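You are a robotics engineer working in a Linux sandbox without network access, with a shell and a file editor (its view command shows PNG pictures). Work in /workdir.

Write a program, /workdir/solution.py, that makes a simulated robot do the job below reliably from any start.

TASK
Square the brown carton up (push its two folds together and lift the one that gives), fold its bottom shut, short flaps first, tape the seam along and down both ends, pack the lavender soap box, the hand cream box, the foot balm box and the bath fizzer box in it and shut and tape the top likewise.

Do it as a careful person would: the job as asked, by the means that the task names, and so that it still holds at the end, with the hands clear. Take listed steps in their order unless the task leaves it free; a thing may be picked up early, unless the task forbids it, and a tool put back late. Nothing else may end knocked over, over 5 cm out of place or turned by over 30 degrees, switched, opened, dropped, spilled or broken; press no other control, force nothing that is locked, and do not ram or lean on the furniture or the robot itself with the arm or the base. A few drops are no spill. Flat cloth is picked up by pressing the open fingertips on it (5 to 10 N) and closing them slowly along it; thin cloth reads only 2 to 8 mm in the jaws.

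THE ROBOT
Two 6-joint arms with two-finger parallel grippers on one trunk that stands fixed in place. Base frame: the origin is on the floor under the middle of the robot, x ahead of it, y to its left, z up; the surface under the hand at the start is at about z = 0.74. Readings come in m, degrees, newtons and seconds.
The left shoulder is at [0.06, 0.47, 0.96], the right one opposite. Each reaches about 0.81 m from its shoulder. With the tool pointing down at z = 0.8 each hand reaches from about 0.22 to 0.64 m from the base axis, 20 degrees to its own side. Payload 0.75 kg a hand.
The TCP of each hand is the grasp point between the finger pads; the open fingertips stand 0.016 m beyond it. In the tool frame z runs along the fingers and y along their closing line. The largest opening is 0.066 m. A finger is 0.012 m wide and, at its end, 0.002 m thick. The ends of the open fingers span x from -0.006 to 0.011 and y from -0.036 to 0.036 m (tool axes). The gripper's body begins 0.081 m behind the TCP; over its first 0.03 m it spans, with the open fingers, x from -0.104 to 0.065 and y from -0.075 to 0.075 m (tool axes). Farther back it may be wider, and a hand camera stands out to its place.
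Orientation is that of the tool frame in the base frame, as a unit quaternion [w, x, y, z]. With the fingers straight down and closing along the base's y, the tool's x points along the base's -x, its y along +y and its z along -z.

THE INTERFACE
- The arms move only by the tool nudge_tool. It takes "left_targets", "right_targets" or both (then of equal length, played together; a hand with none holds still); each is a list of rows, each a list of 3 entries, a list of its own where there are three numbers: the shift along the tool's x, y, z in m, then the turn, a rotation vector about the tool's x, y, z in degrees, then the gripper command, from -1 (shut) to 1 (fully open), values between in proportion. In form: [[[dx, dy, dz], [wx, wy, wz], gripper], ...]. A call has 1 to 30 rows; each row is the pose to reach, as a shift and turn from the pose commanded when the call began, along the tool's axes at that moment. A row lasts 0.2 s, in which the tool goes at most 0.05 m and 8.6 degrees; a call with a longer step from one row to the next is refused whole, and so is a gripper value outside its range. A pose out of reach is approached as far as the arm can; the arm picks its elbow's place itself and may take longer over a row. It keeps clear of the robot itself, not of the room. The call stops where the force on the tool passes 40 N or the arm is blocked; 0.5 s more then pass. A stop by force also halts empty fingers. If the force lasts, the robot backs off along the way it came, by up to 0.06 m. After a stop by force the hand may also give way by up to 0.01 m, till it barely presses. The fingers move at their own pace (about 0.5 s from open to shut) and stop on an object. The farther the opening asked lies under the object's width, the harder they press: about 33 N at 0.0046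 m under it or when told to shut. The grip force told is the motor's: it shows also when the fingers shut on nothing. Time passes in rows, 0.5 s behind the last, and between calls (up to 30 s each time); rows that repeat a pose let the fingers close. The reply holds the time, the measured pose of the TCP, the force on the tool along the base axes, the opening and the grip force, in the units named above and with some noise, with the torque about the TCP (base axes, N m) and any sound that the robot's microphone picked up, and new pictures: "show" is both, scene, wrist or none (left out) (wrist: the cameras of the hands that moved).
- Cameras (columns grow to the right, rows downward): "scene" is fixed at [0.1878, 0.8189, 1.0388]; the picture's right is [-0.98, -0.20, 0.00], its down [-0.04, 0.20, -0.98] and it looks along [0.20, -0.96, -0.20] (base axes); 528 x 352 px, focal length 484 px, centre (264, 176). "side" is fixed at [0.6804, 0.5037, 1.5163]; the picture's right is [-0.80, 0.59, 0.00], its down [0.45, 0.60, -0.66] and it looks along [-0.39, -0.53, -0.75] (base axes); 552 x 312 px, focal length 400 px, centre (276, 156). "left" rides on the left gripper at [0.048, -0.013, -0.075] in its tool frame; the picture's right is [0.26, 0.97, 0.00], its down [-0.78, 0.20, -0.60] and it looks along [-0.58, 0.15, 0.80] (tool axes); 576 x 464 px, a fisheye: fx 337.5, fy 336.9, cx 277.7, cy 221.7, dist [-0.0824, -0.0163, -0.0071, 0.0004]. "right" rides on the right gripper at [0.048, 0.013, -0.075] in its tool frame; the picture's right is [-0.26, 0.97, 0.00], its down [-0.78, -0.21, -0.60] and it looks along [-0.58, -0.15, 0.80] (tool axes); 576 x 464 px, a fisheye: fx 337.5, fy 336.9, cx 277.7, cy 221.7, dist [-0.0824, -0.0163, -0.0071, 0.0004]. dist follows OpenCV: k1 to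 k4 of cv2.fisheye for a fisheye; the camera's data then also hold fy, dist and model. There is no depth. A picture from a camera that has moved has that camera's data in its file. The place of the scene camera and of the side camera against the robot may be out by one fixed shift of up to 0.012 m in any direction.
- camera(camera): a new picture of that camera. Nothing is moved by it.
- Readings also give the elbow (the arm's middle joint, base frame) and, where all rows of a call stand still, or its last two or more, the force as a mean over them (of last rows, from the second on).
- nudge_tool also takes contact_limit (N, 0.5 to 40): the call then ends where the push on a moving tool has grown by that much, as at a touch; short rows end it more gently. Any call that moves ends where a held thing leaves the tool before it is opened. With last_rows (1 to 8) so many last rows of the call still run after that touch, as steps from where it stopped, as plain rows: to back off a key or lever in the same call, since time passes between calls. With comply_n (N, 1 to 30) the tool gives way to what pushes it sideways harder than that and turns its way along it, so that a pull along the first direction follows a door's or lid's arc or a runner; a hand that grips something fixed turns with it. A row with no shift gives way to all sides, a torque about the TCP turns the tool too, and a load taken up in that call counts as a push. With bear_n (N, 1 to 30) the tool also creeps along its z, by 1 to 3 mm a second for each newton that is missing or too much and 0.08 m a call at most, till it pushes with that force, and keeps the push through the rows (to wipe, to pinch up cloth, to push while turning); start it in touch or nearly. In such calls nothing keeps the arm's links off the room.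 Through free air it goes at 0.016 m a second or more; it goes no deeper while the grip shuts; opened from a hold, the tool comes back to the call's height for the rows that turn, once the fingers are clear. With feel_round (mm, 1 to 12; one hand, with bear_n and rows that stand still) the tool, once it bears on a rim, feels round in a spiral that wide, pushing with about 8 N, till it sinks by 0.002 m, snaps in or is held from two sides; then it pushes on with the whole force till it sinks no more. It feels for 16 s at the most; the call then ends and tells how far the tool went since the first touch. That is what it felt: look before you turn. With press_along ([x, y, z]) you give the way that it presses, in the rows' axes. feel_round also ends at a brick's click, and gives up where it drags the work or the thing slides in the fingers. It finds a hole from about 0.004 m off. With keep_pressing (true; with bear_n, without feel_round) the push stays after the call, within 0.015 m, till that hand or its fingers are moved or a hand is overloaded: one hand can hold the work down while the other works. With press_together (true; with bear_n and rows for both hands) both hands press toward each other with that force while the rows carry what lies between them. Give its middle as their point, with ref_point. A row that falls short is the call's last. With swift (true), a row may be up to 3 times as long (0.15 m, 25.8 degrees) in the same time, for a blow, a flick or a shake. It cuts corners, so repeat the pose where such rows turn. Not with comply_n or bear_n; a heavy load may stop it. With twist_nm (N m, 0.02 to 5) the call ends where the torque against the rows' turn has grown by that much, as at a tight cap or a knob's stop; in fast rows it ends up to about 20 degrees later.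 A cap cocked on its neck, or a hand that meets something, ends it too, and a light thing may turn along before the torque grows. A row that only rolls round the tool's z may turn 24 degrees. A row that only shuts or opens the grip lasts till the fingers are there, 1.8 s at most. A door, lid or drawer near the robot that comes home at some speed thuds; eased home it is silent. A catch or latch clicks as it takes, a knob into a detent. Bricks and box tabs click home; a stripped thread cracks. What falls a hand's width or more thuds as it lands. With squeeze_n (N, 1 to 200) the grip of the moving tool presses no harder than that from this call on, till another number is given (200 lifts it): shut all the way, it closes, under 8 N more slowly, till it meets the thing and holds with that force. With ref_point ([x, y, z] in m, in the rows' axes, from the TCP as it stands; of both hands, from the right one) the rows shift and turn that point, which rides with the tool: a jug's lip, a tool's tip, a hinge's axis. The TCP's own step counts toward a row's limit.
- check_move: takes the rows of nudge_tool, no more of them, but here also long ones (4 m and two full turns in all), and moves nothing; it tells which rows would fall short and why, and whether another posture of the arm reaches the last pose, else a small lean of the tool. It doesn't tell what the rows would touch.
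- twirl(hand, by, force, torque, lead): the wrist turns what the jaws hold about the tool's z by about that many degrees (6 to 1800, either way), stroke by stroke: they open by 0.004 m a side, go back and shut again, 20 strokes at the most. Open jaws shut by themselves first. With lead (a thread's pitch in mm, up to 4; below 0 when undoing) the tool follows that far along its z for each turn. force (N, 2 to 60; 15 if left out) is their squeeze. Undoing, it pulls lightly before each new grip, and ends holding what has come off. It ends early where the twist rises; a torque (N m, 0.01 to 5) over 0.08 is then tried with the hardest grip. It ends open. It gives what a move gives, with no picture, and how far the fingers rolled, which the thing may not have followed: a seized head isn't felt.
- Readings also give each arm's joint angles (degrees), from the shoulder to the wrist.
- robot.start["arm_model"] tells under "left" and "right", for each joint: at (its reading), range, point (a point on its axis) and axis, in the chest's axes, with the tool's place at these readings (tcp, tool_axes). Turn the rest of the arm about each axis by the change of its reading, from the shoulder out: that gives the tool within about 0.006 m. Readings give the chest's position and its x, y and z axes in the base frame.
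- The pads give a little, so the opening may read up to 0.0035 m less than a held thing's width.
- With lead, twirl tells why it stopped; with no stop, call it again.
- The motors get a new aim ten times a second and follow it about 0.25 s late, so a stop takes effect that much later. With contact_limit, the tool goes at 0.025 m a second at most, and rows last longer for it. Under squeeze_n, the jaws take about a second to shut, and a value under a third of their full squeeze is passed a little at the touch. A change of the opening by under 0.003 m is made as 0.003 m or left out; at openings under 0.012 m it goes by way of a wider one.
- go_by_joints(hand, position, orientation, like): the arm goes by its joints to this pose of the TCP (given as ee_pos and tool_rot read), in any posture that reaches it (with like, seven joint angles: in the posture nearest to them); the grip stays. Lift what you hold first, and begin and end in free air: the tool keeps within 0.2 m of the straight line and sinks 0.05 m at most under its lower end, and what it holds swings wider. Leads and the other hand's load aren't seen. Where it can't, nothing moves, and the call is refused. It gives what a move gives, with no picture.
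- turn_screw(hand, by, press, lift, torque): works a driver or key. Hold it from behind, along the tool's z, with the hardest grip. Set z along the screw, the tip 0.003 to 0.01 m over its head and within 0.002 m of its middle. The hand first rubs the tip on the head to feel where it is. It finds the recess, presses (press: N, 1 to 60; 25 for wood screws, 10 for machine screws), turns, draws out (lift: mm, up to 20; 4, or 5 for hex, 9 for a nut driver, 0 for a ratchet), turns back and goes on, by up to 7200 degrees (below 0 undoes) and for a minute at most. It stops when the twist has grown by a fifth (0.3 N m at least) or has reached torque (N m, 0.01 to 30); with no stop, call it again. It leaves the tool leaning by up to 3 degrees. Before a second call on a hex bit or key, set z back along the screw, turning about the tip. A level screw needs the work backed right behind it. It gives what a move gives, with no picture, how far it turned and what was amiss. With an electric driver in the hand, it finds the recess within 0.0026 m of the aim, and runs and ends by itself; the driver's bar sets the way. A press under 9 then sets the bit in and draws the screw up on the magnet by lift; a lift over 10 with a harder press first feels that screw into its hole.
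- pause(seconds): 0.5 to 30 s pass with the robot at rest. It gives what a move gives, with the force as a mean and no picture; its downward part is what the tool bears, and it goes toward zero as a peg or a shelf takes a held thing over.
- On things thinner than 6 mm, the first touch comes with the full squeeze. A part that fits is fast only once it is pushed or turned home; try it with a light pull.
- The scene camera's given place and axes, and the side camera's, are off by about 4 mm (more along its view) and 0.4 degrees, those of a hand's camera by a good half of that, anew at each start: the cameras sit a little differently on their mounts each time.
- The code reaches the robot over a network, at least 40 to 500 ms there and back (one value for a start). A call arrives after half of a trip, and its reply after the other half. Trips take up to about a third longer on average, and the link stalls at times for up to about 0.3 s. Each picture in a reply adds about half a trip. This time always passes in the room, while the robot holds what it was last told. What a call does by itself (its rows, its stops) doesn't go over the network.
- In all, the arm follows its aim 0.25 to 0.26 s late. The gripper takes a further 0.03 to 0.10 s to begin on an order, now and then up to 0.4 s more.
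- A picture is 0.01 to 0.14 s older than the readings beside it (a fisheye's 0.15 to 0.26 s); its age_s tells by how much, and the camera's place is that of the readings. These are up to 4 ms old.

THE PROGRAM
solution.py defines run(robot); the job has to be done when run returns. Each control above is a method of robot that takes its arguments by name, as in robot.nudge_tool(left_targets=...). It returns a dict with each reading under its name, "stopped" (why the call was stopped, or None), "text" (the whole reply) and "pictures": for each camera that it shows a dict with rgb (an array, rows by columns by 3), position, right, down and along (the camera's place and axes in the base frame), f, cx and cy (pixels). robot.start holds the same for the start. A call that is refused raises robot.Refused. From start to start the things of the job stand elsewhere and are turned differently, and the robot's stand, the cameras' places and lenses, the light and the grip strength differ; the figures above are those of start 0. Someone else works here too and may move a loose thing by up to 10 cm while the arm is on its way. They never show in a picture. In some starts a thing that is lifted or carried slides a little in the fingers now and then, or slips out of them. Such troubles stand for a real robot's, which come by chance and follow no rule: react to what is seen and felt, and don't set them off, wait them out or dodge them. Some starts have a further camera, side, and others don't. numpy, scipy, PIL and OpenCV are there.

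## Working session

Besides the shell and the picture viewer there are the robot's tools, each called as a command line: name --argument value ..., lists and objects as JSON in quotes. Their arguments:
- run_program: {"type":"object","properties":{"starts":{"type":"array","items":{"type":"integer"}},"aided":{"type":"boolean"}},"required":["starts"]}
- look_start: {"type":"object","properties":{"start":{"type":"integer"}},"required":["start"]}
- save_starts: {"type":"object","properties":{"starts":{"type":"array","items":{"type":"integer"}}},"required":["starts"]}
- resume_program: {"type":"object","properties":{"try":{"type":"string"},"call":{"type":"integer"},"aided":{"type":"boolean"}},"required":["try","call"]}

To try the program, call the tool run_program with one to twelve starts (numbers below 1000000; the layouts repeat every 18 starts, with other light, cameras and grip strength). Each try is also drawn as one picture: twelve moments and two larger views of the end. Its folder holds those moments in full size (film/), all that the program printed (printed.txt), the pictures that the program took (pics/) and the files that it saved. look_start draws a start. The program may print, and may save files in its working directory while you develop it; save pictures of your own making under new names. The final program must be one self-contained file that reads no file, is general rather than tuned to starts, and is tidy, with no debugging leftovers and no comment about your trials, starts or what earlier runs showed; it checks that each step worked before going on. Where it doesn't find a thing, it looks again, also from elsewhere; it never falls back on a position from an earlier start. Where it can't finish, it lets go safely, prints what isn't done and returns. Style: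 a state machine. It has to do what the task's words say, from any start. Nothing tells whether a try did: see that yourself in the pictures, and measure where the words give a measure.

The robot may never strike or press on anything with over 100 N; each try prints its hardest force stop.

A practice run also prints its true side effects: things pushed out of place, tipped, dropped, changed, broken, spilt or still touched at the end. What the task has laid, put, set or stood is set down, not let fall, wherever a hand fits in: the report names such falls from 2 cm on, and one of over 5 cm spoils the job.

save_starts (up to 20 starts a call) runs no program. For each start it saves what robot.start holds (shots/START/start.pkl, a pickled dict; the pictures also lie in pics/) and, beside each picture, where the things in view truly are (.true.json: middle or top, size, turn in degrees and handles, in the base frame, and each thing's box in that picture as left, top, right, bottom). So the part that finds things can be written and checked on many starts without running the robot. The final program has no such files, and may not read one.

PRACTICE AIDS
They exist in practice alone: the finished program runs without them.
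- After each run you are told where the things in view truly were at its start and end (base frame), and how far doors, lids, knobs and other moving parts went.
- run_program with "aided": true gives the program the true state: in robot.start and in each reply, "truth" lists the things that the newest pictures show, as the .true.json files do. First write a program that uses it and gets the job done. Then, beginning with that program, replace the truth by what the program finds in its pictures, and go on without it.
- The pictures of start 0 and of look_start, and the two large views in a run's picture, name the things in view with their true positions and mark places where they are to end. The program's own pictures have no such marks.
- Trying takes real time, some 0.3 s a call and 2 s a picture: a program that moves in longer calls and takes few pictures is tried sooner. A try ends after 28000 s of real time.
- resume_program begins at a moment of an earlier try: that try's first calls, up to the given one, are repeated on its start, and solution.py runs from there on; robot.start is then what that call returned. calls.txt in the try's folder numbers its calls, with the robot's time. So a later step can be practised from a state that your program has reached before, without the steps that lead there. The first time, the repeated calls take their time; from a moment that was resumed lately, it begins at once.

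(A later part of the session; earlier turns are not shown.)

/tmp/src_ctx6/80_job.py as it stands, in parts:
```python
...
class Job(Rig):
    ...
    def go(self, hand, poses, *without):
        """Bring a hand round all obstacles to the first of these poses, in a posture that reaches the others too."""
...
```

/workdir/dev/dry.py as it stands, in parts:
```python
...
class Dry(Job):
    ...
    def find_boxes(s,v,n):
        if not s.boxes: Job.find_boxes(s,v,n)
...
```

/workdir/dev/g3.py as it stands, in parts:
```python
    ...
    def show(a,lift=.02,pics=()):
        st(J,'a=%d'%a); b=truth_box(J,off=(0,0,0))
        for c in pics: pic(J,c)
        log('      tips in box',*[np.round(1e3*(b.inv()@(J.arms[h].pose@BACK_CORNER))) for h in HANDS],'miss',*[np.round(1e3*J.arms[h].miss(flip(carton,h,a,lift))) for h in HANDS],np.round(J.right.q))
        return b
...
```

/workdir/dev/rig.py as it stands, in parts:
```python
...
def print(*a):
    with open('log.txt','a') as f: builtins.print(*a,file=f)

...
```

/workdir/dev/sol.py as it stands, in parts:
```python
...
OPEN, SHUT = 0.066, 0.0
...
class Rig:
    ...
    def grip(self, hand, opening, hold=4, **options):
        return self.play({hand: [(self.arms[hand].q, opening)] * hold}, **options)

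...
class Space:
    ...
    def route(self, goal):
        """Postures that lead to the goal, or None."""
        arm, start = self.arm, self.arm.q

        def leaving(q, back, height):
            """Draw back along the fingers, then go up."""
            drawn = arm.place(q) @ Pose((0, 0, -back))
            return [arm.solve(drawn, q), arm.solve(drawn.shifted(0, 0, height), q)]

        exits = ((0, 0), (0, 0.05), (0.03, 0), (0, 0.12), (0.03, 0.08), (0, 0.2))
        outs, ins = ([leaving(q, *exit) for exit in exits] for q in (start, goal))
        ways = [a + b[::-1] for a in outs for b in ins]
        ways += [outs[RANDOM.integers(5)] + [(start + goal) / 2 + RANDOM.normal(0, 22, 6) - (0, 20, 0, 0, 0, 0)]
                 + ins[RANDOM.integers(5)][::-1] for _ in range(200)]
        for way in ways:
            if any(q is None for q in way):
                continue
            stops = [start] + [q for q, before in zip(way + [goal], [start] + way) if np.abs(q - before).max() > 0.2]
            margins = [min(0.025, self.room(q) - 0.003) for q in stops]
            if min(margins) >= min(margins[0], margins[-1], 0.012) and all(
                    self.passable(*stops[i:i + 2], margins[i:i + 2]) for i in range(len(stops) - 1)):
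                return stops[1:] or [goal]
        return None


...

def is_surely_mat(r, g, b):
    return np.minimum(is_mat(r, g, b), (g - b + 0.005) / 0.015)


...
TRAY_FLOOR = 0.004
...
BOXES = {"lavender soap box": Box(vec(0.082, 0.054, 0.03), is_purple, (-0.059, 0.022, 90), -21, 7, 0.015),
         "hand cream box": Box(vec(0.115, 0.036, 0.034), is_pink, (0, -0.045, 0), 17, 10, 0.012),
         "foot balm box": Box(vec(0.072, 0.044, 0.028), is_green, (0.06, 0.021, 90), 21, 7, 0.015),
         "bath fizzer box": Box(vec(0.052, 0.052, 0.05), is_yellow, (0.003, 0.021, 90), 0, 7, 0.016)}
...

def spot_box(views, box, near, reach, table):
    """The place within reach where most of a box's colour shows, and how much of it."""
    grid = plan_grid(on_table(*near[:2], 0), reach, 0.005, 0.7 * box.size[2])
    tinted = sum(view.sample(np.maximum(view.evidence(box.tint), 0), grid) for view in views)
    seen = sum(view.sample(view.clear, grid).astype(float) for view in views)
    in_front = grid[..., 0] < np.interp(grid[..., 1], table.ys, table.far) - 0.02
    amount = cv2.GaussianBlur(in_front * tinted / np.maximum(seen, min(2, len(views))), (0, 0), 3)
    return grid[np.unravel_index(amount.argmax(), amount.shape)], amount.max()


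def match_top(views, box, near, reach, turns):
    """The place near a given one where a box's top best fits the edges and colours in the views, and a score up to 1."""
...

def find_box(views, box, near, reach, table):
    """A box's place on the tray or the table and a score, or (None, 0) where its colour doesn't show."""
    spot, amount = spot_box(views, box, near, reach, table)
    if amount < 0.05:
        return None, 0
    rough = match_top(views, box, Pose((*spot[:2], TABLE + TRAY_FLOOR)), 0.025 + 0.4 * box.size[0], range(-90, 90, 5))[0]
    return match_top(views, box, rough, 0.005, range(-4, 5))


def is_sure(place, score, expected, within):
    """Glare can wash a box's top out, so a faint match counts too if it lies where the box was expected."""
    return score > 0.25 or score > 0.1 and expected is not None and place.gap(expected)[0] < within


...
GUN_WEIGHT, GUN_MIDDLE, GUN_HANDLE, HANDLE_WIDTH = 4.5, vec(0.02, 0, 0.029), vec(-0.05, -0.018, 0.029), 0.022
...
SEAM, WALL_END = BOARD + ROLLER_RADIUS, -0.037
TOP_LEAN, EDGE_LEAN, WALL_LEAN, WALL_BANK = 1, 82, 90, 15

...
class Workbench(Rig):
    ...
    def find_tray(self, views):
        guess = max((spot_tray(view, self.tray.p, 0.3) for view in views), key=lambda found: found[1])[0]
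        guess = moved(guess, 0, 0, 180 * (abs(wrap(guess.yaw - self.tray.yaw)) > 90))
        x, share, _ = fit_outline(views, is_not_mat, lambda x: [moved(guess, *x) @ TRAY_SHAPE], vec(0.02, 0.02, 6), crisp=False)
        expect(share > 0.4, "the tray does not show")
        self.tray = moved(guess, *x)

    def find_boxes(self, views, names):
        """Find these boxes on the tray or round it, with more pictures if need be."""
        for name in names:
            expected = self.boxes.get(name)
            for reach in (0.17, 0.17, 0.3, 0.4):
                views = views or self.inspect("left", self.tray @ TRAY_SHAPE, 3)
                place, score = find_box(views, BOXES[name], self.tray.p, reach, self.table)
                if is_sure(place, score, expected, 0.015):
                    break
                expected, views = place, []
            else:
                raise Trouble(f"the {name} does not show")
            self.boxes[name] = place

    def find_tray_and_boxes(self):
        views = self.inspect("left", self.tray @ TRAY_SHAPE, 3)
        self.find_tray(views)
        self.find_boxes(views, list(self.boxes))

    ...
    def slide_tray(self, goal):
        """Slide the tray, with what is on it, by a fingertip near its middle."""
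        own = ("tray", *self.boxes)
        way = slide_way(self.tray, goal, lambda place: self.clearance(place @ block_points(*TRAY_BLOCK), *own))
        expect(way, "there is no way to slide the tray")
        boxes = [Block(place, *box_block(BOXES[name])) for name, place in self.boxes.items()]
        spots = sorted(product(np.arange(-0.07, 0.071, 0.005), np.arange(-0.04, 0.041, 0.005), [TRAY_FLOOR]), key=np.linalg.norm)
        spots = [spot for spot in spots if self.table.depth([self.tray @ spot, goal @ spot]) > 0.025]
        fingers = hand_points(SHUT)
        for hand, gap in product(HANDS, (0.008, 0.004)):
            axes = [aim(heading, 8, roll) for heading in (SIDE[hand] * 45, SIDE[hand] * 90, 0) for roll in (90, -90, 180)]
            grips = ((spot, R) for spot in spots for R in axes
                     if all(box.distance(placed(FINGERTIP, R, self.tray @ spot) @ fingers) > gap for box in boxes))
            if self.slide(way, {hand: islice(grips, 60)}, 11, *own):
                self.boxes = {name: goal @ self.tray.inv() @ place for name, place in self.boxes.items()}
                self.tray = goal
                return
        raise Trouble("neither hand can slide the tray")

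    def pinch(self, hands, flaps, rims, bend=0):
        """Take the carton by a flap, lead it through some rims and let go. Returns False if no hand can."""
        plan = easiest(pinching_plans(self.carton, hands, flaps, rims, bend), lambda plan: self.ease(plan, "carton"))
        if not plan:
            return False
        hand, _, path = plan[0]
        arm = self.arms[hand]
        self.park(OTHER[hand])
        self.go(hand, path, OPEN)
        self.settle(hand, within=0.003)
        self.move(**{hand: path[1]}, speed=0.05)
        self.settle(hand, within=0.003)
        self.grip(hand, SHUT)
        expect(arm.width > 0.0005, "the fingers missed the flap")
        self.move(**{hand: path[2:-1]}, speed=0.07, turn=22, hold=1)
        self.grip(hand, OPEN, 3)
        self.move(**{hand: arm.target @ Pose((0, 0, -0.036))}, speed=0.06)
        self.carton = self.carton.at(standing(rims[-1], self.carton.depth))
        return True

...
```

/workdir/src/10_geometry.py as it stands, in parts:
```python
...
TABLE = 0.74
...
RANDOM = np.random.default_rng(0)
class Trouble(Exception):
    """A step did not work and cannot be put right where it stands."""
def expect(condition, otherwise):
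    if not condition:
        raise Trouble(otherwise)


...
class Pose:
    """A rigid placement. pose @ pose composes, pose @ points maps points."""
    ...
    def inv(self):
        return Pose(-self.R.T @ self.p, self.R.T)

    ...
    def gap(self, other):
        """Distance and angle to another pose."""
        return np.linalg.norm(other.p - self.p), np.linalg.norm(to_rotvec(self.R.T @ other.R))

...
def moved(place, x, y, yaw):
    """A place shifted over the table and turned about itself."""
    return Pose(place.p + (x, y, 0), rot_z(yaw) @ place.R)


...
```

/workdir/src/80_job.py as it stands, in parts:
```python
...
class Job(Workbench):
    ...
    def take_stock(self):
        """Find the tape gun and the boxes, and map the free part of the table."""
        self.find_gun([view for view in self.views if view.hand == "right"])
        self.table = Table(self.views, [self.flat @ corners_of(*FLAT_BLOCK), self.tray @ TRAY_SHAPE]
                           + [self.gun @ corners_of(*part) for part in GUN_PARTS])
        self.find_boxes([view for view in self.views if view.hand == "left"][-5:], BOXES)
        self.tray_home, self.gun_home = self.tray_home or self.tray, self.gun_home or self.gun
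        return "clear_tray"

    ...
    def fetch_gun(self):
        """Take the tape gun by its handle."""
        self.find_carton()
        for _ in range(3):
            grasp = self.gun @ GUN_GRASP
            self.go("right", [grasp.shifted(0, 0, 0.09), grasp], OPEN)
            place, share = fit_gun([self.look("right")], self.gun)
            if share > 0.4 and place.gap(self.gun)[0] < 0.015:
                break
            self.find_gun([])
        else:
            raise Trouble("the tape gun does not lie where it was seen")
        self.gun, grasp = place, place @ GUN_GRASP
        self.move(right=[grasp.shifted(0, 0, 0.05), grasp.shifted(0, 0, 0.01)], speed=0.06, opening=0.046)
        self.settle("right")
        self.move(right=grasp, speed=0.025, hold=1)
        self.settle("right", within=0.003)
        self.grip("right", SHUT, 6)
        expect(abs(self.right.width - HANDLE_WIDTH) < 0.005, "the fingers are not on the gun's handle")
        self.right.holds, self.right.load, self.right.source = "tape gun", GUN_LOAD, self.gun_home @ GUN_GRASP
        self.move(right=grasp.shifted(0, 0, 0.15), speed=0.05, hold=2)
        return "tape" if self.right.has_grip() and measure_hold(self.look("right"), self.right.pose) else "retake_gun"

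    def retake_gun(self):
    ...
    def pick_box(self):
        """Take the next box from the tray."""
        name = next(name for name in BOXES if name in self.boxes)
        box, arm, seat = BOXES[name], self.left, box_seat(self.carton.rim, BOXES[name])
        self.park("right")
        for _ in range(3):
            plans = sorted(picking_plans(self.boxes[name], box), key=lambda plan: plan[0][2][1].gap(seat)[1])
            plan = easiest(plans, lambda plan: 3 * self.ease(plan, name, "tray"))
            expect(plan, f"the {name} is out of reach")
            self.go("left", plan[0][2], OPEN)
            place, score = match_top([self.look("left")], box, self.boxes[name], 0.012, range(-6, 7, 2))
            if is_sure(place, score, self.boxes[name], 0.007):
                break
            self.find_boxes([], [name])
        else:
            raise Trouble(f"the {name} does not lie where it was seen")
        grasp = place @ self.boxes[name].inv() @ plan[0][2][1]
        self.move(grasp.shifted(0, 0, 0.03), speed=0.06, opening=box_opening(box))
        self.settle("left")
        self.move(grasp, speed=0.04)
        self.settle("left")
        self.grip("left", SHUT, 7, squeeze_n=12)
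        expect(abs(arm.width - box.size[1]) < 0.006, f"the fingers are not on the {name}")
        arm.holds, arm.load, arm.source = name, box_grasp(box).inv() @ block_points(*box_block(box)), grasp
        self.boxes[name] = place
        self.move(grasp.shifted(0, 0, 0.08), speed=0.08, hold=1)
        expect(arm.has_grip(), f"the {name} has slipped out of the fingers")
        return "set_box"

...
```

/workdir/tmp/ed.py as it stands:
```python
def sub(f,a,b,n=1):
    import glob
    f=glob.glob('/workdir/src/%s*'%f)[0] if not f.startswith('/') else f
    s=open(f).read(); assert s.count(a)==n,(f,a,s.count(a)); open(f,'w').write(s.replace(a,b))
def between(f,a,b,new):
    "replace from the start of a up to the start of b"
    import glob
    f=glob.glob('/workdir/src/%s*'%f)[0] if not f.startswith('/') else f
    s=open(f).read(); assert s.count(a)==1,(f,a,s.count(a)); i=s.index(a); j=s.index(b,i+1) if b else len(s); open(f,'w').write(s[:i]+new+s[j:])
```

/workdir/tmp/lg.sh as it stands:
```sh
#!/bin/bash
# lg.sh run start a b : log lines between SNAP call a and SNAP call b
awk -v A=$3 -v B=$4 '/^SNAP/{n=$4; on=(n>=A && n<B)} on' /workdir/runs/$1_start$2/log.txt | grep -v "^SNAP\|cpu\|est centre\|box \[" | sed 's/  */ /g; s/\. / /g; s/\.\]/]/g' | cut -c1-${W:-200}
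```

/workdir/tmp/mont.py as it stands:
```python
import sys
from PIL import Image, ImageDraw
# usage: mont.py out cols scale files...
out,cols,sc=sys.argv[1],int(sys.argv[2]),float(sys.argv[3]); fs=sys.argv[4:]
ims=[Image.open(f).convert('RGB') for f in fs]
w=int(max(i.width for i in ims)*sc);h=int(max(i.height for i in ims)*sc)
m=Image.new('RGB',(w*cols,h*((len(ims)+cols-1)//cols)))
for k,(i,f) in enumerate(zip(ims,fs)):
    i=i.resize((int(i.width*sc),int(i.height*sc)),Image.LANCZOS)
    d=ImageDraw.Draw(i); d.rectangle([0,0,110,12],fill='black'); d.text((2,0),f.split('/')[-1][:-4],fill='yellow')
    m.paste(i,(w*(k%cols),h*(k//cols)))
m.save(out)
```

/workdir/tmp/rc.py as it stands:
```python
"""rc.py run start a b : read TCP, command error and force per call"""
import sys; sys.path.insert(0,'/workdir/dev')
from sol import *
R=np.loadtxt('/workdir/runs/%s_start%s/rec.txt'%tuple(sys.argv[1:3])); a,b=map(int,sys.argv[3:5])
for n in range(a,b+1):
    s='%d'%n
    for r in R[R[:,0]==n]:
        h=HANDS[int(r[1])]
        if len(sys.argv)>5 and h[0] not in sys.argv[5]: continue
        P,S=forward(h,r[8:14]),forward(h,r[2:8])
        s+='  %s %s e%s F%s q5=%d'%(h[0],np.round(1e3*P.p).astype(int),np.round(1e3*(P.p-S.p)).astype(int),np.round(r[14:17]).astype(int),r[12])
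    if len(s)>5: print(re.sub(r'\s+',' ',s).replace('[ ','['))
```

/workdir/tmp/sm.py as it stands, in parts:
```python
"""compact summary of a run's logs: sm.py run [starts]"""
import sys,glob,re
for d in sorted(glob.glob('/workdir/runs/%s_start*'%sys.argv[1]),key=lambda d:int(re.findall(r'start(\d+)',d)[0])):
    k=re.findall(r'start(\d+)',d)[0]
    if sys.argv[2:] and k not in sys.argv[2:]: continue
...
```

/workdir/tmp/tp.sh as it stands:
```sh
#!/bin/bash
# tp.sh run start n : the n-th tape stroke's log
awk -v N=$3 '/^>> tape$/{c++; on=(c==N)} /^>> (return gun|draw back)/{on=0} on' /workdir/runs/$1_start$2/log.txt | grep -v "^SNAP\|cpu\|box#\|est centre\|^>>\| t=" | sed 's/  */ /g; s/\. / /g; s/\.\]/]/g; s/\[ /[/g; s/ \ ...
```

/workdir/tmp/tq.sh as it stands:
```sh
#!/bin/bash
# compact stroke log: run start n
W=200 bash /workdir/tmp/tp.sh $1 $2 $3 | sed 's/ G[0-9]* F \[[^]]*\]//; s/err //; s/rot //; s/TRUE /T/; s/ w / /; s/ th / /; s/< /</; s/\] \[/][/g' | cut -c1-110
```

```bash
cd /workdir && bash tmp/tq.sh 096 17 1 | cut -c1-100; python3 tmp/rc.py 096 17 372 380 r | cut -c1-150; ls runs/096_start17 | grep -v "^v_\|fit_\|^f_" | head -30
```

```text
 hold 12.6 21.8
#301 [-130 3 -34 12 0 0 0 0][0 4 -4] 21.8 T[-127 -3 -33][-0.2 -0.7] 0.8
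#303 [-130 3 -34 12 0 0 0 0][1 3 -3] 21.8 T[-128 -1 -34][-0.6 -0.9] 0.2
#305 [-104 3 -31 12 5 0 0 0][-1 2 0] 22.4 T[-115 0 -34][-0.6 3.3] 0.5
#307 [-101 3 -20 15 5 0 0 0][1 0 2] 22.4 T[-116 1 -24][-0.5 4.3] 1.1 <rip>
#309 [-99 3 -10 20 5 0 0 0][2 -2 1] 22.4 T[-114 1 -12][0.1 4] 2.0 <rip>
#311 [-97 3 -1 26 5 0 0 0][-2 4 -7] 22.8 T[-109 -5 6][0.2 4.2] 3.7 <rip>
#313 [-97 3 -1 26 5 0 0 0][-1 3 -6] 22.8 T[-109 -5 5][0.3 4] 3.7
#315 [-97 3 -1 26 5 0 0 0][0 0 -3] 22.8 T[-112 -2 3][0.5 4.4] 3.2
#317 [-96 0 24 6 3 0 0 0][-11 -1 4] 22.1 T[-88 -6 15][0.9 0.9] 1.0 <rip>
#319 [-94 -4 32 1 0 0 0 0][9 -11 6] 21.8 T[-106 1 21][0.9 1.2] -0.2
#321 [-94 -4 32 1 0 0 0 0][-1 -2 2] 21.8 T[-94 -10 24][1.5 0.5] 1.3
#323 [-80 -4 16 1 2 -6 0 0][-6 2 -4] 21.8 T[-78 -11 13][0.2 1.3] 0.8 <rip>
#325 [-56 -5 20 1 1 -7 0 0][0 -2 0] 21.8 T[-57 -6 14][-0.2 0.6] 0.1 <rip>
#327 [-36 -5 19 1 1 -7 0 0][0 0 0] 21.8 T[-38 -9 13][-0.3 0.9] 0.3 <rip>
#329 [-10 -5 19 1 1 -7 0 0][0 -2 -1] 21.8 T[-11 -7 14][-0.4 0.6] 0.1 <rip>
#333 [26 -8 19 1 1 -7 0 0][-1 -2 0] 21.8 T[28 -5 14][-0.5 0] -0.0 <rip>
#335 [60 -8 19 1 1 -7 0 0][-1 -2 0] 21.8 T[62 -5 14][-0.6 0.1] -0.0 <rip>
#338 [94 -8 37 8 0 0 0 0][1 1 -2] 21.8 T[94 -9 34][-0.9 -0.3] 2.9 <rip>
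#341 [94 -10 41 82 0 0 0 0][1 2 -3] 21.8 T[90 -10 41][-0.5 0.5] 0.9
#343 [94 -10 16 82 0 -5 0 0][2 -2 0] 21.8 T[89 -6 13][-0.5 0.6] 0.3
#345 [104 -10 12 82 0 -3 0 0][4 -1 -4] 21.8 T[97 -7 12][-0.6 0.6] 0.9
#347 [111 -10 12 82 0 -3 0 0][-1 1 -1] 21.8 T[110 -9 9][-0.8 0.4] 1.6
#349 [118 -10 12 82 0 -3 0 0][0 0 5] 21.8 T[114 -5 4][-1.4 0.8] 0.3
#351 [124 -8 12 82 0 0 0 0][1 2 -2] 21.8 T[120 -9 11][-0.6 0.7] 0.3
#353 [122 -8 -1 90 0 0 0 15][2 2 -3] 21.8 T[116 -7 0][-1.1 0.5] 2.5
#355 [117 -8 -1 90 -2 0 0 15][-1 2 -2] 21.8 T[115 -7 -1][-0.9 0.4] 2.7
#357 [114 -8 -7 90 -4 0 0 15][-5 4 -8] 21.8 T[115 -9 -1][-1 0.2] 2.6 <rip>
#359 [113 -8 -17 90 -5 0 0 15][-6 4 -4] 21.8 T[116 -8 -16][-1.3 -0.1] 2.0
#361 [113 -8 -30 90 -5 0 0 15][-6 6 -6] 21.8 T[117 -7 -29][-1.9 -0.5] 1.4 <rip>
#363 [114 -8 -30 60 -3 0 0 0][4 2 -3] 22.4 T[117 -4 -42][-2 -3.5] -2.3 <rip>
#365 [116 -8 -30 45 -3 0 0 0][9 1 -4] 22.4 T[117 -5 -39][-1.7 -3.5] 0.6
#367 [118 -8 -30 35 -3 0 0 0][9 2 -4] 22.4 T[119 -6 -38][-1.5 -3.4] 2.6 <snap>
372 r [174 -36 1062] e[-22 9 -3] F[1 -2 -5] q5=-30
374 r [157 -30 1115] e[-17 4 43] F[1 1 -6] q5=-40
376 r [396 -68 1245] e[237 -36 113] F[0 0 -4] q5=4
377 r [444 -478 997] e[46 -410 -248] F[0 0 -2] q5=68
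378 r [399 -548 936] e[-44 -69 -62] F[0 0 -2] q5=67
calls.txt
film
film.png
h_294.png
h_299.png
h_702.png
h_707.png
h_815.png
h_820.png
log.txt
pics
printed.txt
rec.txt
solution.py
t_925_far.png
t_930_near.png
```

```bash
cd /workdir && ls runs/096_start17/film; python3 - <<'E'
import re
for l in open('/workdir/runs/096_start17/calls.txt'):
    if re.match(r'\s*(37[5-9]|38[0-2])\b',l): print(l[:220].rstrip())
E
grep -h "^37[5-9] \|^#37[5-9]" runs/096_start17/rec.txt | cut -c1-260; grep -n "gun" runs/096_start17/log.txt | head -12 | cut -c1-160; python3 tmp/mont.py tmp/m.png 2 1.6 $(ls runs/096_start17/t_*)
```

```text
00_0s.png
01_1210s.png
02_1356s.png
03_1475s.png
04_1500s.png
05_1531s.png
06_1546s.png
07_1557s.png
08_1565s.png
09_1628s.png
10_1674s.png
11_1688s.png
375 713.1 s camera
376 720.4 s nudge_tool
377 726.6 s nudge_tool
378 728.5 s nudge_tool
379 731.2 s nudge_tool
380 731.3 s camera
381 731.6 s camera
382 731.7 s camera
376 0 -43.04 42.977 68.116 -42.857 60.349 86.986 -43.027 40.016 66.63 -45.737 60.251 86.491 1.7 -0.8 25.1 -0.14 0.18 0.0 0.98 1.0 1.0 1.0 -0.466 0.886 -0.0 0.0 -0.0 -0.0 0.0 0.0 -43.118 42.788 67.902 -43.007 60.543 86.808 0.0
376 1 93.759 -11.53 115.209 102.43 -40.663 42.123 48.647 -6.596 98.313 71.094 4.109 -4.152 -0.5 0.4 -3.6 0.0 0.3 -0.1 -1.0 1.0 1.0 -1.0 -1.0 -1.0 -0.0 -0.0 -0.0 -0.0 0.0 0.0 -11.926 3.222 109.85 -2.271 67.887 -24.644 0.0
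377 0 -43.04 42.977 68.116 -42.857 60.349 86.986 -43.027 40.016 66.63 -45.737 60.251 86.491 -0.1 -0.3 24.4 -0.12 0.17 0.01 0.98 1.0 1.0 1.0 -0.466 0.886 -0.0 0.0 -0.0 -0.0 0.0 0.0 -43.118 42.788 67.902 -43.007 60.543 86.808 0.0
377 1 48.34 -6.518 98.103 68.695 4.477 -3.17 -4.542 -0.164 102.988 6.943 68.124 -22.214 0.3 -0.1 -1.9 -0.13 0.08 -0.03 -1.0 1.0 1.0 -1.0 -1.0 -1.0 -0.0 -0.0 -0.0 -0.0 0.0 0.0 -11.926 3.222 109.85 -2.271 67.887 -24.644 0.0
378 0 -43.04 42.977 68.116 -42.857 60.349 86.986 -43.027 40.016 66.63 -45.737 60.251 86.491 -0.4 0.1 24.9 -0.1 0.17 -0.01 0.98 1.0 1.0 1.0 -0.466 0.886 -0.0 0.0 -0.0 -0.0 0.0 0.0 -43.118 42.788 67.902 -43.007 60.543 86.808 0.0
378 1 -4.463 -0.277 103.017 6.294 68.245 -22.135 -12.018 3.481 110.068 -1.847 67.937 -24.856 -0.4 -0.2 -1.7 -0.07 0.34 -0.06 -1.0 1.0 1.0 -1.0 -1.0 -1.0 -0.0 -0.0 -0.0 -0.0 0.0 0.0 -11.926 3.222 109.85 -2.271 67.887 -24.644 0.0
73:SNAP fetch_gun call 277 t 586.3
74:>> fetch gun
134:SNAP return_gun call 371 t 709.0
135:>> return gun
139:   TROUBLE the hands were stopped: stopped in row 8 (right hand): the held thing left the tool; the commanded pose is now the measured one ['return_gun', 'e
272:SNAP fetch_gun call 684 t 1247.0
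273:>> fetch gun
337:SNAP fetch_gun call 795 t 1419.6
338:>> fetch gun
405:SNAP return_gun call 908 t 1561.3
406:>> return gun
```

View /workdir/tmp/m.png

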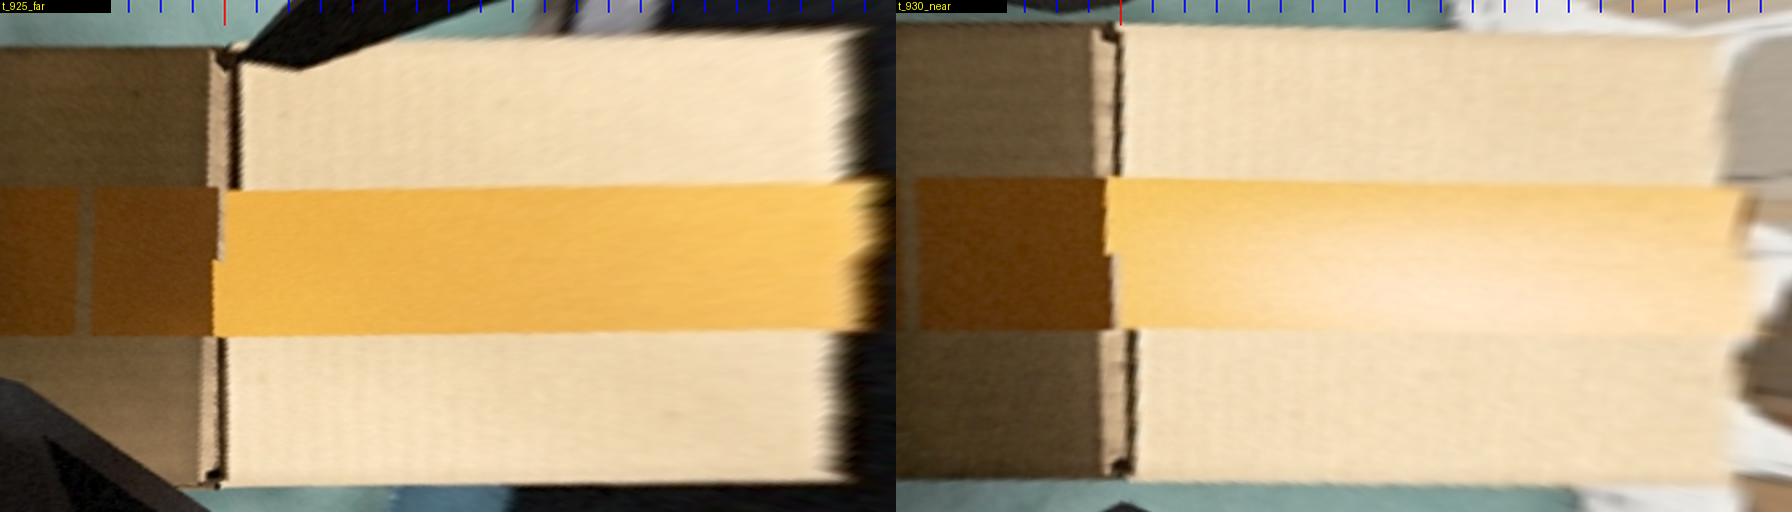

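```bash
cd /workdir && bash tmp/lg.sh 096 30 186 225 | cut -c1-170 | grep -v "fit#" | head -22; echo; sed -n '14,33p' runs/096_start30/log.txt | cut -c1-120; grep -n -A14 "pick box" runs/096_start30/log.txt | grep -v "box#\|fit#\|cpu\|SNAP" | cut -c1-140 | head -36; sed -n '/def stand_up/,/def closing_ease/p' src/80_job.py
```

```text
>> stand up
 TROUBLE the right hand finds no way to [ 0.289 -0.176 0.9 ] ['stand_up', 'pinch', 'go', 'travel', 'expect']
#191 t=392.3 l e[-1.1 -2 1.5] 0.6° F[ 3.9 -1.5 2.3] w66.0 r e[ 0.4 -2.4 0.7] 0.8° F[3.7 1.1 0 ] w66.0
>> failed: the right hand finds no way to [ 0.289 -0.176 0.9 ]
 box#194 [ 0.425 -0.133 0.814] yaw -71.3 up [-0.012 -1 0.004] rms 1.1 bbf=0 btf=0 bw=92 fbf=0 lbf=0 ltf=0 lw=87 rbf=0 rtf=0 rw=87
>> draw back
 box#202 [ 0.426 -0.133 0.814] yaw -71.5 up [-0.014 -1 0.006] rms 1.0 bbf=0 btf=0 bw=92 fbf=0 lbf=0 lw=87 rbf=0 rtf=0 rw=87
>> look again
 box#212 [ 0.425 -0.133 0.814] yaw -71.4 up [-0.01 -1 0.004] rms 1.1 bbf=0 btf=0 bw=92 fbf=0 lbf=0 ltf=0 lw=87 rbf=0 rtf=0 rw=87
 tray true [0.451, 0.25, 0.746] 20.0 est-true [ 2 2 -6]
>> stand up
 box#230 [ 0.384 -0.097 0.861] yaw -70.9 up [-0.002 0.002 -1 ] rms 1.4 bbf=0 btf=0 bw=92 fbf=0 ftf=1 lbf=0 ltf=0 lw=87 rbf=0 rw=87

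   flat true [ 0.439 -0.115  0.74 ] -71.0 est-true [ 1. -2.  0.] 0.4
   tray true [0.4, 0.196, 0.746] 19.0 est-true [ 2.  3. -6.]
    lavender soap box [0.349, 0.136, 0.759] 19.0 [4. 3.] 0
    hand cream box [0.327, 0.218, 0.761] 19.0 [2. 2.] 0
    foot balm box [0.481, 0.176, 0.758] 19.0 [1. 2.] 1
    bath fizzer box [0.461, 0.259, 0.769] 19.0 [2. 3.] 1
SNAP clear_tray call 94 t 180.7
>> clear tray
   match 0.60 gap 15 True
   match 0.61 gap 14 True
   match 0.53 gap 13 True
   match 0.31 gap 32 True
   cpu 4.0
   flat true [ 0.439 -0.115  0.74 ] -71.0 est-true [ 1. -2.  0.] 0.4
   tray true [0.451, 0.25, 0.746] 20.0 est-true [ 2.  2. -6.]
    lavender soap box [0.4, 0.189, 0.759] 20.0 [3. 3.] 0
    hand cream box [0.377, 0.271, 0.761] 20.0 [3. 3.] 0
    foot balm box [0.532, 0.231, 0.758] 20.0 [1. 2.] 0
    bath fizzer box [0.511, 0.313, 0.769] 20.0 [  9. -17.] 0
SNAP align_flat call 113 t 213.4
214:>> pick box
215-   match 0.64 gap 3 True
218->> set box
221-   est centre [ 0.287 -0.013  0.794] yaw -179.9 skew -0.7 [-76.   1. -85.   5.]
223:>> pick box
224-   match 0.61 gap 3 True
227->> set box
230-   est centre [ 0.287 -0.013  0.794] yaw -179.9 skew -0.7 [-76.   1. -85.   5.]
232:>> pick box
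233-   TROUBLE the foot balm box is out of reach ['step', 'pick_box', 'expect']
234-#589 t=1122.2  l e[ 3.  -1.5  1.9] 0.6° F[ 0.7 -1.3 -2.6] w44.0 r e[-2.8 -1.8 -1.4] 0.7° F[0.1 0.5 0. ] w66.0
235->>   failed: the foot balm box is out of reach
238-   est centre [ 0.287 -0.013  0.794] yaw -179.9 skew -0.7 [-76.   1. -85.   5.]
240->> draw back
241-   TROUBLE the left hand cannot reach [0.295 0.013 0.936] ['step', 'draw_back', 'move', 'lead']
242-#593 t=1123.9  l e[ 3.2 -1.7  2.6] 0.7° F[ 0.6 -0.6 -3.4] w44.0 r e[-2.8 -1.8 -1.4] 0.7° F[ 0.3  0.8 -0.4] w66.0
243-   TROUBLE the left hand cannot reach [0.292 0.019 1.   ] ['step', 'draw_back', 'rise', 'move', 'lead']
244-#593 t=1123.9  l e[ 3.2 -1.7  2.6] 0.7° F[ 0.6 -0.6 -3.4] w44.0 r e[-2.8 -1.8 -1.4] 0.7° F[ 0.3  0.8 -0.4] w66.0
--
266:>> pick box
267-   match 0.74 gap 1 True
270->> set box
273-   est centre [ 0.289 -0.014  0.794] yaw 178.2 skew -1.5 [-78.   2. -82.   1.]
275:>> pick box
276-   match 0.69 gap 2 True
279->> set box
283-   est centre [ 0.29  -0.016  0.794] yaw 179.1 skew -0.3 [-79.   3. -80.   3.]
284-    lavender soap box in carton [-54.  19.  15.] yaw -87 tilt 0
285-    hand cream box in carton [ -2. -41.  17.] yaw -176 tilt 0
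286-    foot balm box in carton [55. 22. 14.] yaw -92 tilt 0
287-    bath fizzer box in carton [ 3. 19. 24.] yaw 179 tilt 4
289->> fold short flaps
    def stand_up(self):
        """Swing the lying carton up by a flap, bottom upward."""
        carton = self.carton
        self.done(SQUARING)
        for yaw, y, x in product((-70, -90), (-0.1, -0.14, -0.06, -0.19), (0.38, 0.35, 0.42)):
            rims = swinging_up(carton, on_table(x, y, yaw))
            if (self.carton_room(rims[-1]) > 0.5 and all(self.clearance(carton.at(rim).points(), "carton") > 0.01 for rim in rims[2:])
                    and self.pinch(["right"], [0], rims, SWING_BEND)):
                self.find_carton()
                return "fold_short_flaps"
        raise Trouble("the lying carton is out of reach")

    def closing_ease(self, carton):
```

```bash
cd /workdir/tmp && cat > e3.py <<'E'
from ed import *
sub('62','''def spot_box(views, box, near, reach, table):
    """The place within reach where most of a box's colour shows, and how much of it."""''','''def spot_box(views, box, near, reach, table, others):
    """The place within reach, and off the other boxes, where most of a box's colour shows, and how much of it."""''')
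sub('62','''    in_front = grid[..., 0] < np.interp(grid[..., 1], table.ys, table.far) - 0.02
    amount = cv2.GaussianBlur(in_front * tinted''','''    free = grid[..., 0] < np.interp(grid[..., 1], table.ys, table.far) - 0.02
    for name, place in others.items():
        free &= np.any(np.abs(place.inv() @ grid)[..., :2] > BOXES[name].size[:2] / 2, axis=-1)
    amount = cv2.GaussianBlur(free * tinted''')
between('62','def find_box(','def is_sure','''def find_box(views, box, near, reach, table, others, expected):
    """A box's place on the tray or the table and a score, or (None, 0) where it doesn't show."""
    spot, amount = spot_box(views, box, near, reach, table, others)
    place, score = None, 0
    if amount > 0.05:
        rough = match_top(views, box, Pose((*spot[:2], TABLE + TRAY_FLOOR)), 0.025 + 0.4 * box.size[0], range(-90, 90, 5))[0]
        place, score = match_top(views, box, rough, 0.005, range(-4, 5))
    if expected and not (place and place.gap(expected)[0] < 0.01):
        unmoved = match_top(views, box, expected, 0.009, range(-6, 7))
        return unmoved if unmoved[1] > max(0.15, 0.75 * score) else (place, score)
    return place, score


''')
sub('70','''        for name in names:
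            expected = self.boxes.get(name)
''','''        for name in reversed(names):
            expected, others = self.boxes.get(name), {other: place for other, place in self.boxes.items() if other != name}
''')
sub('70','''self.tray.p, reach, self.table)
                if is_sure(place, score, expected, 0.015):
                    break
                expected, views = place, []''','''self.tray.p, reach, self.table, others, expected)
                if is_sure(place, score, expected, 0.015):
                    break
                expected, others, views = place, {}, []''')
sub('70','''        self.tray = moved(guess, *x)

''','''        self.shift_tray(moved(guess, *x))

    def shift_tray(self, place):
        self.boxes = {name: place @ self.tray.inv() @ box for name, box in self.boxes.items()}
        self.tray = place

''')
sub('70','''                self.boxes = {name: goal @ self.tray.inv() @ place for name, place in self.boxes.items()}
                self.tray = goal
                return''','''                return self.shift_tray(goal)''')
sub('70','self.find_boxes(views, list(self.boxes))','self.find_boxes(views, [name for name in BOXES if name in self.boxes])')
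sub('80','''[-5:], BOXES)''','''[-5:], list(BOXES))''')
sub('80','''            expect(plan, f"the {name} is out of reach")
            self.go("left", plan[0][2], OPEN)''','''            if not plan:
                self.find_tray_and_boxes()
                continue
            self.go("left", plan[0][2], OPEN)''')
sub('80','''raise Trouble(f"the {name} does not lie where it was seen")
        grasp = place''','''raise Trouble(f"the hand cannot be brought over the {name}")
        grasp = place''')
sub('25','''        ways += [outs[RANDOM.integers(5)] + [(start + goal) / 2 + RANDOM.normal(0, 22, 6) - (0, 20, 0, 0, 0, 0)]
                 + ins[RANDOM.integers(5)][::-1] for _ in range(200)]
''','''        for shares in [(0.5,)] * 200 + [(0.3, 0.7), (0.9,), (0.1,)] * 200:
            detour = [start + t * (goal - start) + RANDOM.normal(0, 22, 6) - (0, 20, 0, 0, 0, 0) for t in shares]
            ways.append(outs[RANDOM.integers(6)] + detour + ins[RANDOM.integers(6)][::-1])
''')
sub('80','''        self.grip("right", SHUT, 6)
        expect(abs(self.right.width - HANDLE_WIDTH)''','''        self.grip("right", SHUT, 8, squeeze_n=SWIVEL_SQUEEZE)
        expect(abs(self.right.width - HANDLE_WIDTH)''')
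sub('80','''speed=0.05, hold=2)
        return "tape" if''','''speed=0.05, hold=2)
        self.grip("right", SHUT, 4, squeeze_n=200)
        return "tape" if''')
sub('80','"""Take the tape gun by its handle."""','"""Take the tape gun by its handle, lightly at first, so that it swivels all the way."""')
sub('65','TOP_LEAN, EDGE_LEAN, WALL_LEAN, WALL_BANK = 1, 82, 90, 15','TOP_LEAN, EDGE_LEAN, WALL_LEAN, WALL_BANK, SWIVEL_SQUEEZE = 1, 82, 90, 15, 19')
E
python3 e3.py && cd .. && bash tmp/build.sh && grep -n "__bool__\|__len__\|def __matmul__" -A4 src/10_geometry.py | head -20; grep -n "find_tray(" src/*.py; sed -n '/def return_tray/,/def finish/p' src/80_job.py; grep -n "find_box\|spot_box" dev/dry.py dev/g1.py dev/lab.py
```

```text
76:    def __matmul__(self, other):
77-        if isinstance(other, Pose):
78-            return Pose(self.p + self.R @ other.p, self.R @ other.R)
79-        return self.p + np.asarray(other, float) @ self.R.T
80-
src/70_bench.py:151:    def find_tray(self, views):
src/70_bench.py:178:        self.find_tray(views)
src/80_job.py:430:            self.find_tray(self.inspect("left", self.tray @ TRAY_SHAPE, 2))
    def return_tray(self):
        """Slide the tray back to where it stood."""
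        for _ in range(3):
            self.find_tray(self.inspect("left", self.tray @ TRAY_SHAPE, 2))
            if self.tray.gap(self.tray_home)[0] < 0.025:
                self.done(TIDYING)
                return "finish"
            self.slide_tray(Pose(self.tray_home.p, self.tray.R))
        raise Trouble("the tray is not back in its place")

    def finish(self):
dev/dry.py:25:    def find_boxes(s,v,n):
dev/dry.py:26:        if not s.boxes: Job.find_boxes(s,v,n)
```

```bash
cd /workdir && python3 tmp/sm.py 096 18 | cut -c1-400; (for k in 0 1 2 5 6 8; do python3 dev/dry.py 053 $k > tmp/dry$k.txt 2>&1 & done; wait); for k in 0 1 2 5 6 8; do grep -i "TROUBLE\|error\|failed" tmp/dry$k.txt | cut -c1-200| head -5; tail -1 tmp/dry$k.txt | cut -c1-150; done; sed -i "s/^UNTIL=.*/UNTIL=['turn_over','draw_back','retake_gun']/" dev/cfg.py
```

```text
== 18 surve:0 calib:16 takeS:86 clearT:88 alignF:106 sightF:126 openF:155 strai:178 standU:201 foldSF:220 foldLF:236 fetchG:269 retakG:290 fetchG:299 retakG:318 fetchG:327 retakG:347 fetchG:356 retakG:377 fetchG:386 retakG:405 fetchG:414 retakG:434 fetchG:443 retakG:463 fetchG:472 retakG:491 fetchG:500 retakG:520 fetchG:529 retakG:548 fetchG:557 retakG:577 fetchG:586 retakG:605 fetchG:614 retakG:6
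  finish cpu 0 robot 7 
  finish cpu 0 robot 11 
  finish cpu 0 robot 7 
  finish cpu 0 robot 10 
  finish cpu 0 robot 10 
  finish cpu 0 robot 10 
```

resume_program --try "096_start18" --call 269 --aided true

```text
start 18: the program ran to its end; ended at 732 s after 127 calls; force stops 0; side effects: care tray was pushed out of place; picture: runs/097_start18/film.png
truly, at the start (base frame, m): brown carton middle [0.369, -0.094, 0.742], turned -1.0 degrees; lavender soap box middle [0.457, 0.183, 0.759], turned 147.0 degrees; brown carton inside top [0.368, -0.138, 0.813], turned -1.0 degrees; hand cream box middle [0.405, 0.116, 0.761], turned 147.0 degrees; foot balm box middle [0.345, 0.264, 0.758], turned 147.0 degrees; bath fizzer box middle [0.291, 0.197, 0.769], turned 147.0 degrees; brown carton left bottom flap middle [0.337, -0.176, 0.748], turned to 0.0 degrees (shut 90.0, open 0.0); brown carton left wall middle [0.338, -0.093, 0.748], turned to 2.0 degrees (shut 90.0, open 0.0); brown carton front bottom flap middle [0.367, -0.18, 0.742], turned to 0.0 degrees (shut 90.0, open 0.0); brown carton left top flap middle [0.34, -0.011, 0.748], turned to 0.0 degrees (shut 90.0, open 0.0); grey gift tray middle [0.378, 0.187, 0.746], turned 147.0 degrees; brown carton front top flap middle [0.37, -0.007, 0.742], turned to 0.0 degrees (shut 90.0, open 0.0); brown carton back wall middle [0.508, -0.096, 0.751], turned to 178.0 degrees (shut 90.0, open 0.0); brown carton back bottom flap middle [0.507, -0.182, 0.751], turned to 0.0 degrees (shut 90.0, open 0.0); brown carton back top flap middle [0.51, -0.01, 0.751], turned to 0.0 degrees (shut 90.0, open 0.0); brown carton right bottom flap middle [0.537, -0.179, 0.744], turned to -0.0 degrees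 (shut 90.0, open 0.0)
truly, at the end (base frame, m): brown carton middle [0.377, -0.151, 0.861], turned -12.0 degrees; lavender soap box middle [0.465, 0.293, 0.759], turned 147.0 degrees; brown carton inside top [0.392, -0.081, 0.906], turned -12.0 degrees; hand cream box middle [0.414, 0.225, 0.761], turned 147.0 degrees; foot balm box middle [0.353, 0.373, 0.758], turned 147.0 degrees; bath fizzer box middle [0.299, 0.306, 0.769], turned 147.0 degrees; brown carton left wall middle [0.294, -0.059, 0.861], turned to 88.6 degrees (shut 90.0, open 0.0); brown carton left bottom flap middle [0.329, -0.067, 0.904], turned to 96.9 degrees (shut 90.0, open 0.0); brown carton back bottom flap middle [0.403, -0.046, 0.912], turned to 90.6 degrees (shut 90.0, open 0.0); brown carton front bottom flap middle [0.384, -0.116, 0.912], turned to 90.7 degrees (shut 90.0, open 0.0); brown carton left top flap middle [0.294, -0.059, 0.779], turned to 0.0 degrees (shut 90.0, open 0.0); brown carton back wall middle [0.411, -0.011, 0.861], turned to 91.4 degrees (shut 90.0, open 0.0); brown carton back top flap middle [0.411, -0.011, 0.775], turned to 0.3 degrees (shut 90.0, open 0.0); brown carton front top flap middle [0.377, -0.15, 0.775], turned to 1.3 degrees (shut 90.0, open 0.0); brown carton right top flap middle [0.493, -0.103, 0.779], turned to 0.0 degrees (shut 90.0, open 0.0); grey gift tray middle [0.387, 0.297, 0.746], turned 147.0 degrees
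truly, parts that move: brown carton left bottom flap turns from 90 (shut) to 0 (open) degrees: 0 at the start, 0 to 159 on the way, 96.9 at the end; brown carton left wall turns from 90 (shut) to 0 (open) degrees: 2 at the start, 2 to 135 on the way, 88.6 at the end; brown carton front bottom flap turns from 90 (shut) to 0 (open) degrees: 0 at the start, 0 to 90.9 on the way, 90.7 at the end; brown carton left top flap turns from 90 (shut) to 0 (open) degrees: 0 at the start, 0 to 0 on the way, 0 at the end; brown carton front top flap turns from 90 (shut) to 0 (open) degrees: 0 at the start, 0 to 5.6 on the way, 1.3 at the end; brown carton back wall turns from 90 (shut) to 0 (open) degrees: 178 at the start, 45 to 178 on the way, 91.4 at the end; brown carton back bottom flap turns from 90 (shut) to 0 (open) degrees: 0 at the start, -8.3 to 90.7 on the way, 90.6 at the end; brown carton back top flap turns from 90 (shut) to 0 (open) degrees: 0 at the start, -4 to 1.1 on the way, 0.3 at the end
```

```bash
cd /workdir; grep "hold\|TROUBLE" runs/097_start18/log.txt | cut -c1-150; grep -m1 "G[0-9]" runs/097_start18/log.txt | cut -c1-150;  bash tmp/tq.sh 097 18 1 | cut -c1-100
```

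```text
   hold 14.2 w 21.7
   hold 14.2 w 21.7
#295 [-130    3  -34   12    0    0    0    0] err [ 2  0 -2] w 21.7 G33 F [-7 -7 -2] TRUE [-130.   -5.  -32.] rot [ 0.6 -1. ] th 1.6
 hold 14.2 21.7
#295 [-130 3 -34 12 0 0 0 0][2 0 -2] 21.7 T[-130 -5 -32][0.6 -1] 1.6
#297 [-104 3 -34 12 5 0 0 0][3 1 -3] 21.8 T[-115 -7 -31][0.4 1.8] 2.3 <rip>
#299 [-101 3 -23 15 5 0 0 0][5 0 -2] 21.8 T[-116 -5 -22][0.6 2.4] 3.0
#301 [-99 3 -13 20 5 0 0 0][7 -2 -2] 22.0 T[-113 -4 -10][0.4 1.9] 3.4 <rip>
#303 [-97 3 -4 26 5 0 0 0][1 6 -11] 22.0 T[-106 -12 8][0.9 2.4] 5.7 <rip>
#305 [-97 3 -4 26 5 0 0 0][1 5 -10] 22.0 T[-107 -11 8][0.6 2.6] 5.2
#307 [-97 3 -4 26 5 0 0 0][0 2 1] 22.8 T[-116 -8 -1][0.6 5.5] 4.4 <rip>
#309 [-96 0 24 6 3 0 0 0][-22 4 8] 21.7 T[-72 -10 14][-0.3 -1.1] -0.1 <rip>
#311 [-94 -4 32 1 0 0 0 0][-2 -4 8] 21.7 T[-91 -7 22][-0.1 -0.9] -0.7
#313 [-94 -4 32 1 0 0 0 0][-3 -2 5] 21.7 T[-90 -12 25][0.6 -0.8] 0.4
#315 [-94 -4 32 1 0 0 0 0][0 -1 3] 21.7 T[-94 -11 27][0.2 -0.5] 0.6
#317 [-87 -4 16 1 2 -6 0 0][-4 0 0] 21.7 T[-84 -11 14][-0.1 -0.4] 0.6
#319 [-63 -5 16 1 1 -7 0 0][3 -2 0] 21.7 T[-65 -12 14][0.3 -0.6] 1.3 <rip>
#321 [-36 -5 16 1 1 -7 0 0][2 -1 0] 21.7 T[-36 -12 14][-0.1 -1] 1.2 <rip>
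#323 [-10 -5 16 1 1 -7 0 0][4 -2 0] 21.7 T[-13 -12 14][0.4 -0.7] 1.3 <rip>
#327 [26 -8 16 1 1 -7 0 0][2 -1 0] 21.7 T[24 -10 14][0.2 -0.3] 1.3 <rip>
#329 [60 -8 16 1 1 -7 0 0][5 -1 0] 21.7 T[57 -12 14][0.5 -0.8] 1.9 <rip>
#331 [60 -8 16 1 1 -7 0 0][1 -1 0] 21.7 T[61 -11 14][0.5 -1.1] 1.8
#334 [94 -8 34 8 0 0 0 0][3 3 -4] 21.7 T[93 -13 36][0.1 -1.1] 4.7 <rip>
#337 [94 -10 38 82 0 0 0 0][1 2 -5] 21.7 T[91 -14 41][0.4 -0.4] 2.8
#339 [94 -10 38 82 0 0 0 0][0 1 -2] 21.7 T[92 -14 36][0.6 -0.9] 2.7
#341 [94 -10 16 82 0 -5 0 0][0 0 2] 21.7 T[92 -12 12][0.2 -0.6] 2.2
#343 [104 -10 12 82 0 -3 0 0][2 0 -3] 21.7 T[99 -12 12][0.3 -0.1] 2.8
#345 [111 -10 12 82 0 -3 0 0][-2 0 3] 21.7 T[110 -13 7][0.6 -0] 3.4
#347 [118 -10 12 82 0 -3 0 0][1 -1 6] 21.7 T[115 -11 4][0.3 0.1] 2.7
#349 [124 -8 12 82 0 0 0 0][1 1 0] 21.7 T[121 -13 9][0.6 -0.3] 2.1
#351 [122 -8 -8 90 0 0 0 15][0 1 -1] 21.7 T[119 -11 -9][0.3 -0.1] 4.4
#353 [117 -8 -8 90 -2 0 0 15][-2 1 0] 21.7 T[117 -10 -12][0 -0.5] 3.8 <rip>
#355 [114 -8 -14 90 -4 0 0 15][-5 2 -2] 21.7 T[117 -11 -16][0.1 -0.6] 3.8
#357 [113 -8 -24 90 -5 0 0 15][-5 3 -2] 21.7 T[116 -13 -26][0.2 -0.6] 3.9 <rip>
#359 [113 -8 -37 89 -5 0 0 15][-5 5 -4] 21.7 T[117 -15 -39][0.5 -1.2] 3.9
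#361 [114 -8 -37 60 -3 0 0 0][-2 2 0] 21.7 T[117 -12 -44][-0 -1.6] 0.7 <rip>
#363 [116 -8 -37 45 -3 0 0 0][2 3 -2] 21.7 T[118 -13 -42][-0.2 -1.9] 3.0
#365 [118 -8 -37 35 -3 0 0 0][1 4 -4] 21.7 T[119 -14 -38][-0 -1.4] 4.9 <snap>
```

```bash
cd /workdir; cat > tmp/ys.py <<'E'
import re,sys,glob,numpy as np
rows=[]
for f in sorted(sum([glob.glob('/workdir/runs/%s_start*/log.txt'%r) for r in sys.argv[1:]],[])):
    strokes=[];cur=None
    for l in open(f):
        if l.startswith('>> tape\n'): cur={'far':[],'top':[],'edge':[],'near':[]}; strokes.append(cur)
        m=re.match(r'#\d+ \[([^]]*)\] err \[([^]]*)\] w (\S+) G(\d+).*TRUE \[([^]]*)\]',l)
        if m and cur is not None:
            a=np.array(m[1].split(),float); t=np.array(m[5].split(),float); cur['G']=m[4]
            if len(a)<8: continue
            k='far' if a[4]==5 and a[2]<-5 else 'top' if a[5]==-7 else 'edge' if a[3]>70 and a[5]<0 else 'near' if a[4]<=-4 and a[7] else None
            if k: cur[k].append((t[1],t[1]-a[1],t[0]-a[0],t[2]-a[2]))
    for s in strokes:
        if not s['far']: continue
        print(f[14:25],s['G'],*['%s y%4.0f dy%4.0f dx%4.0f dz%4.0f |'%(k,*np.mean(s[k],0)) if s[k] else '' for k in ('far','top','edge','near')])
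E
python3 tmp/ys.py 093 096 097
```

```text
093_start24 21 far y   1 dy  -2 dx -13 dz  -9 | top y  -3 dy   3 dx   3 dz  -9 | edge y  -4 dy   6 dx  -6 dz  -5 | near y  -5 dy   3 dx   3 dz  -9 |
096_start17 21 far y   1 dy  -2 dx -14 dz  -3 | top y  -6 dy  -0 dx   0 dz  -5 | edge y  -7 dy   3 dx  -4 dz  -4 | near y  -8 dy   0 dx   3 dz   3 |
096_start17 21 far y   4 dy   1 dx -15 dz   3 | top y   1 dy   7 dx  -1 dz   1 |  
096_start17 20 far y  -4 dy  -2 dx -12 dz  -1 | top y  -8 dy   7 dx   0 dz  -4 | edge y  -5 dy  14 dx  -9 dz  -3 | near y   9 dy  17 dx   3 dz  -7 |
096_start22 26 far y   3 dy   0 dx -14 dz   3 | top y  10 dy  16 dx  -0 dz  -2 | edge y   9 dy  19 dx  -1 dz  -3 | near y   5 dy  13 dx   3 dz   0 |
096_start22 27 far y   2 dy  -1 dx -14 dz   3 | top y   6 dy  13 dx   5 dz   0 | edge y   4 dy  14 dx  -1 dz  -3 | near y   7 dy  15 dx   3 dz  -6 |
096_start30 33 far y   2 dy  -1 dx -12 dz   3 | top y  -2 dy   4 dx  -0 dz  -1 | edge y  -4 dy   6 dx  -4 dz  -4 | near y   0 dy   8 dx   3 dz   1 |
096_start30 33 far y   5 dy   2 dx -13 dz   5 | top y  -1 dy   5 dx   1 dz   2 | edge y -11 dy  -1 dx  -4 dz  -3 | near y  -2 dy   6 dx   3 dz  -2 |
097_start18 32 far y  -5 dy  -8 dx -13 dz   2 | top y -12 dy  -5 dx  -2 dz  -2 | edge y -12 dy  -2 dx  -3 dz  -4 | near y -13 dy  -5 dx   3 dz  -2 |
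```

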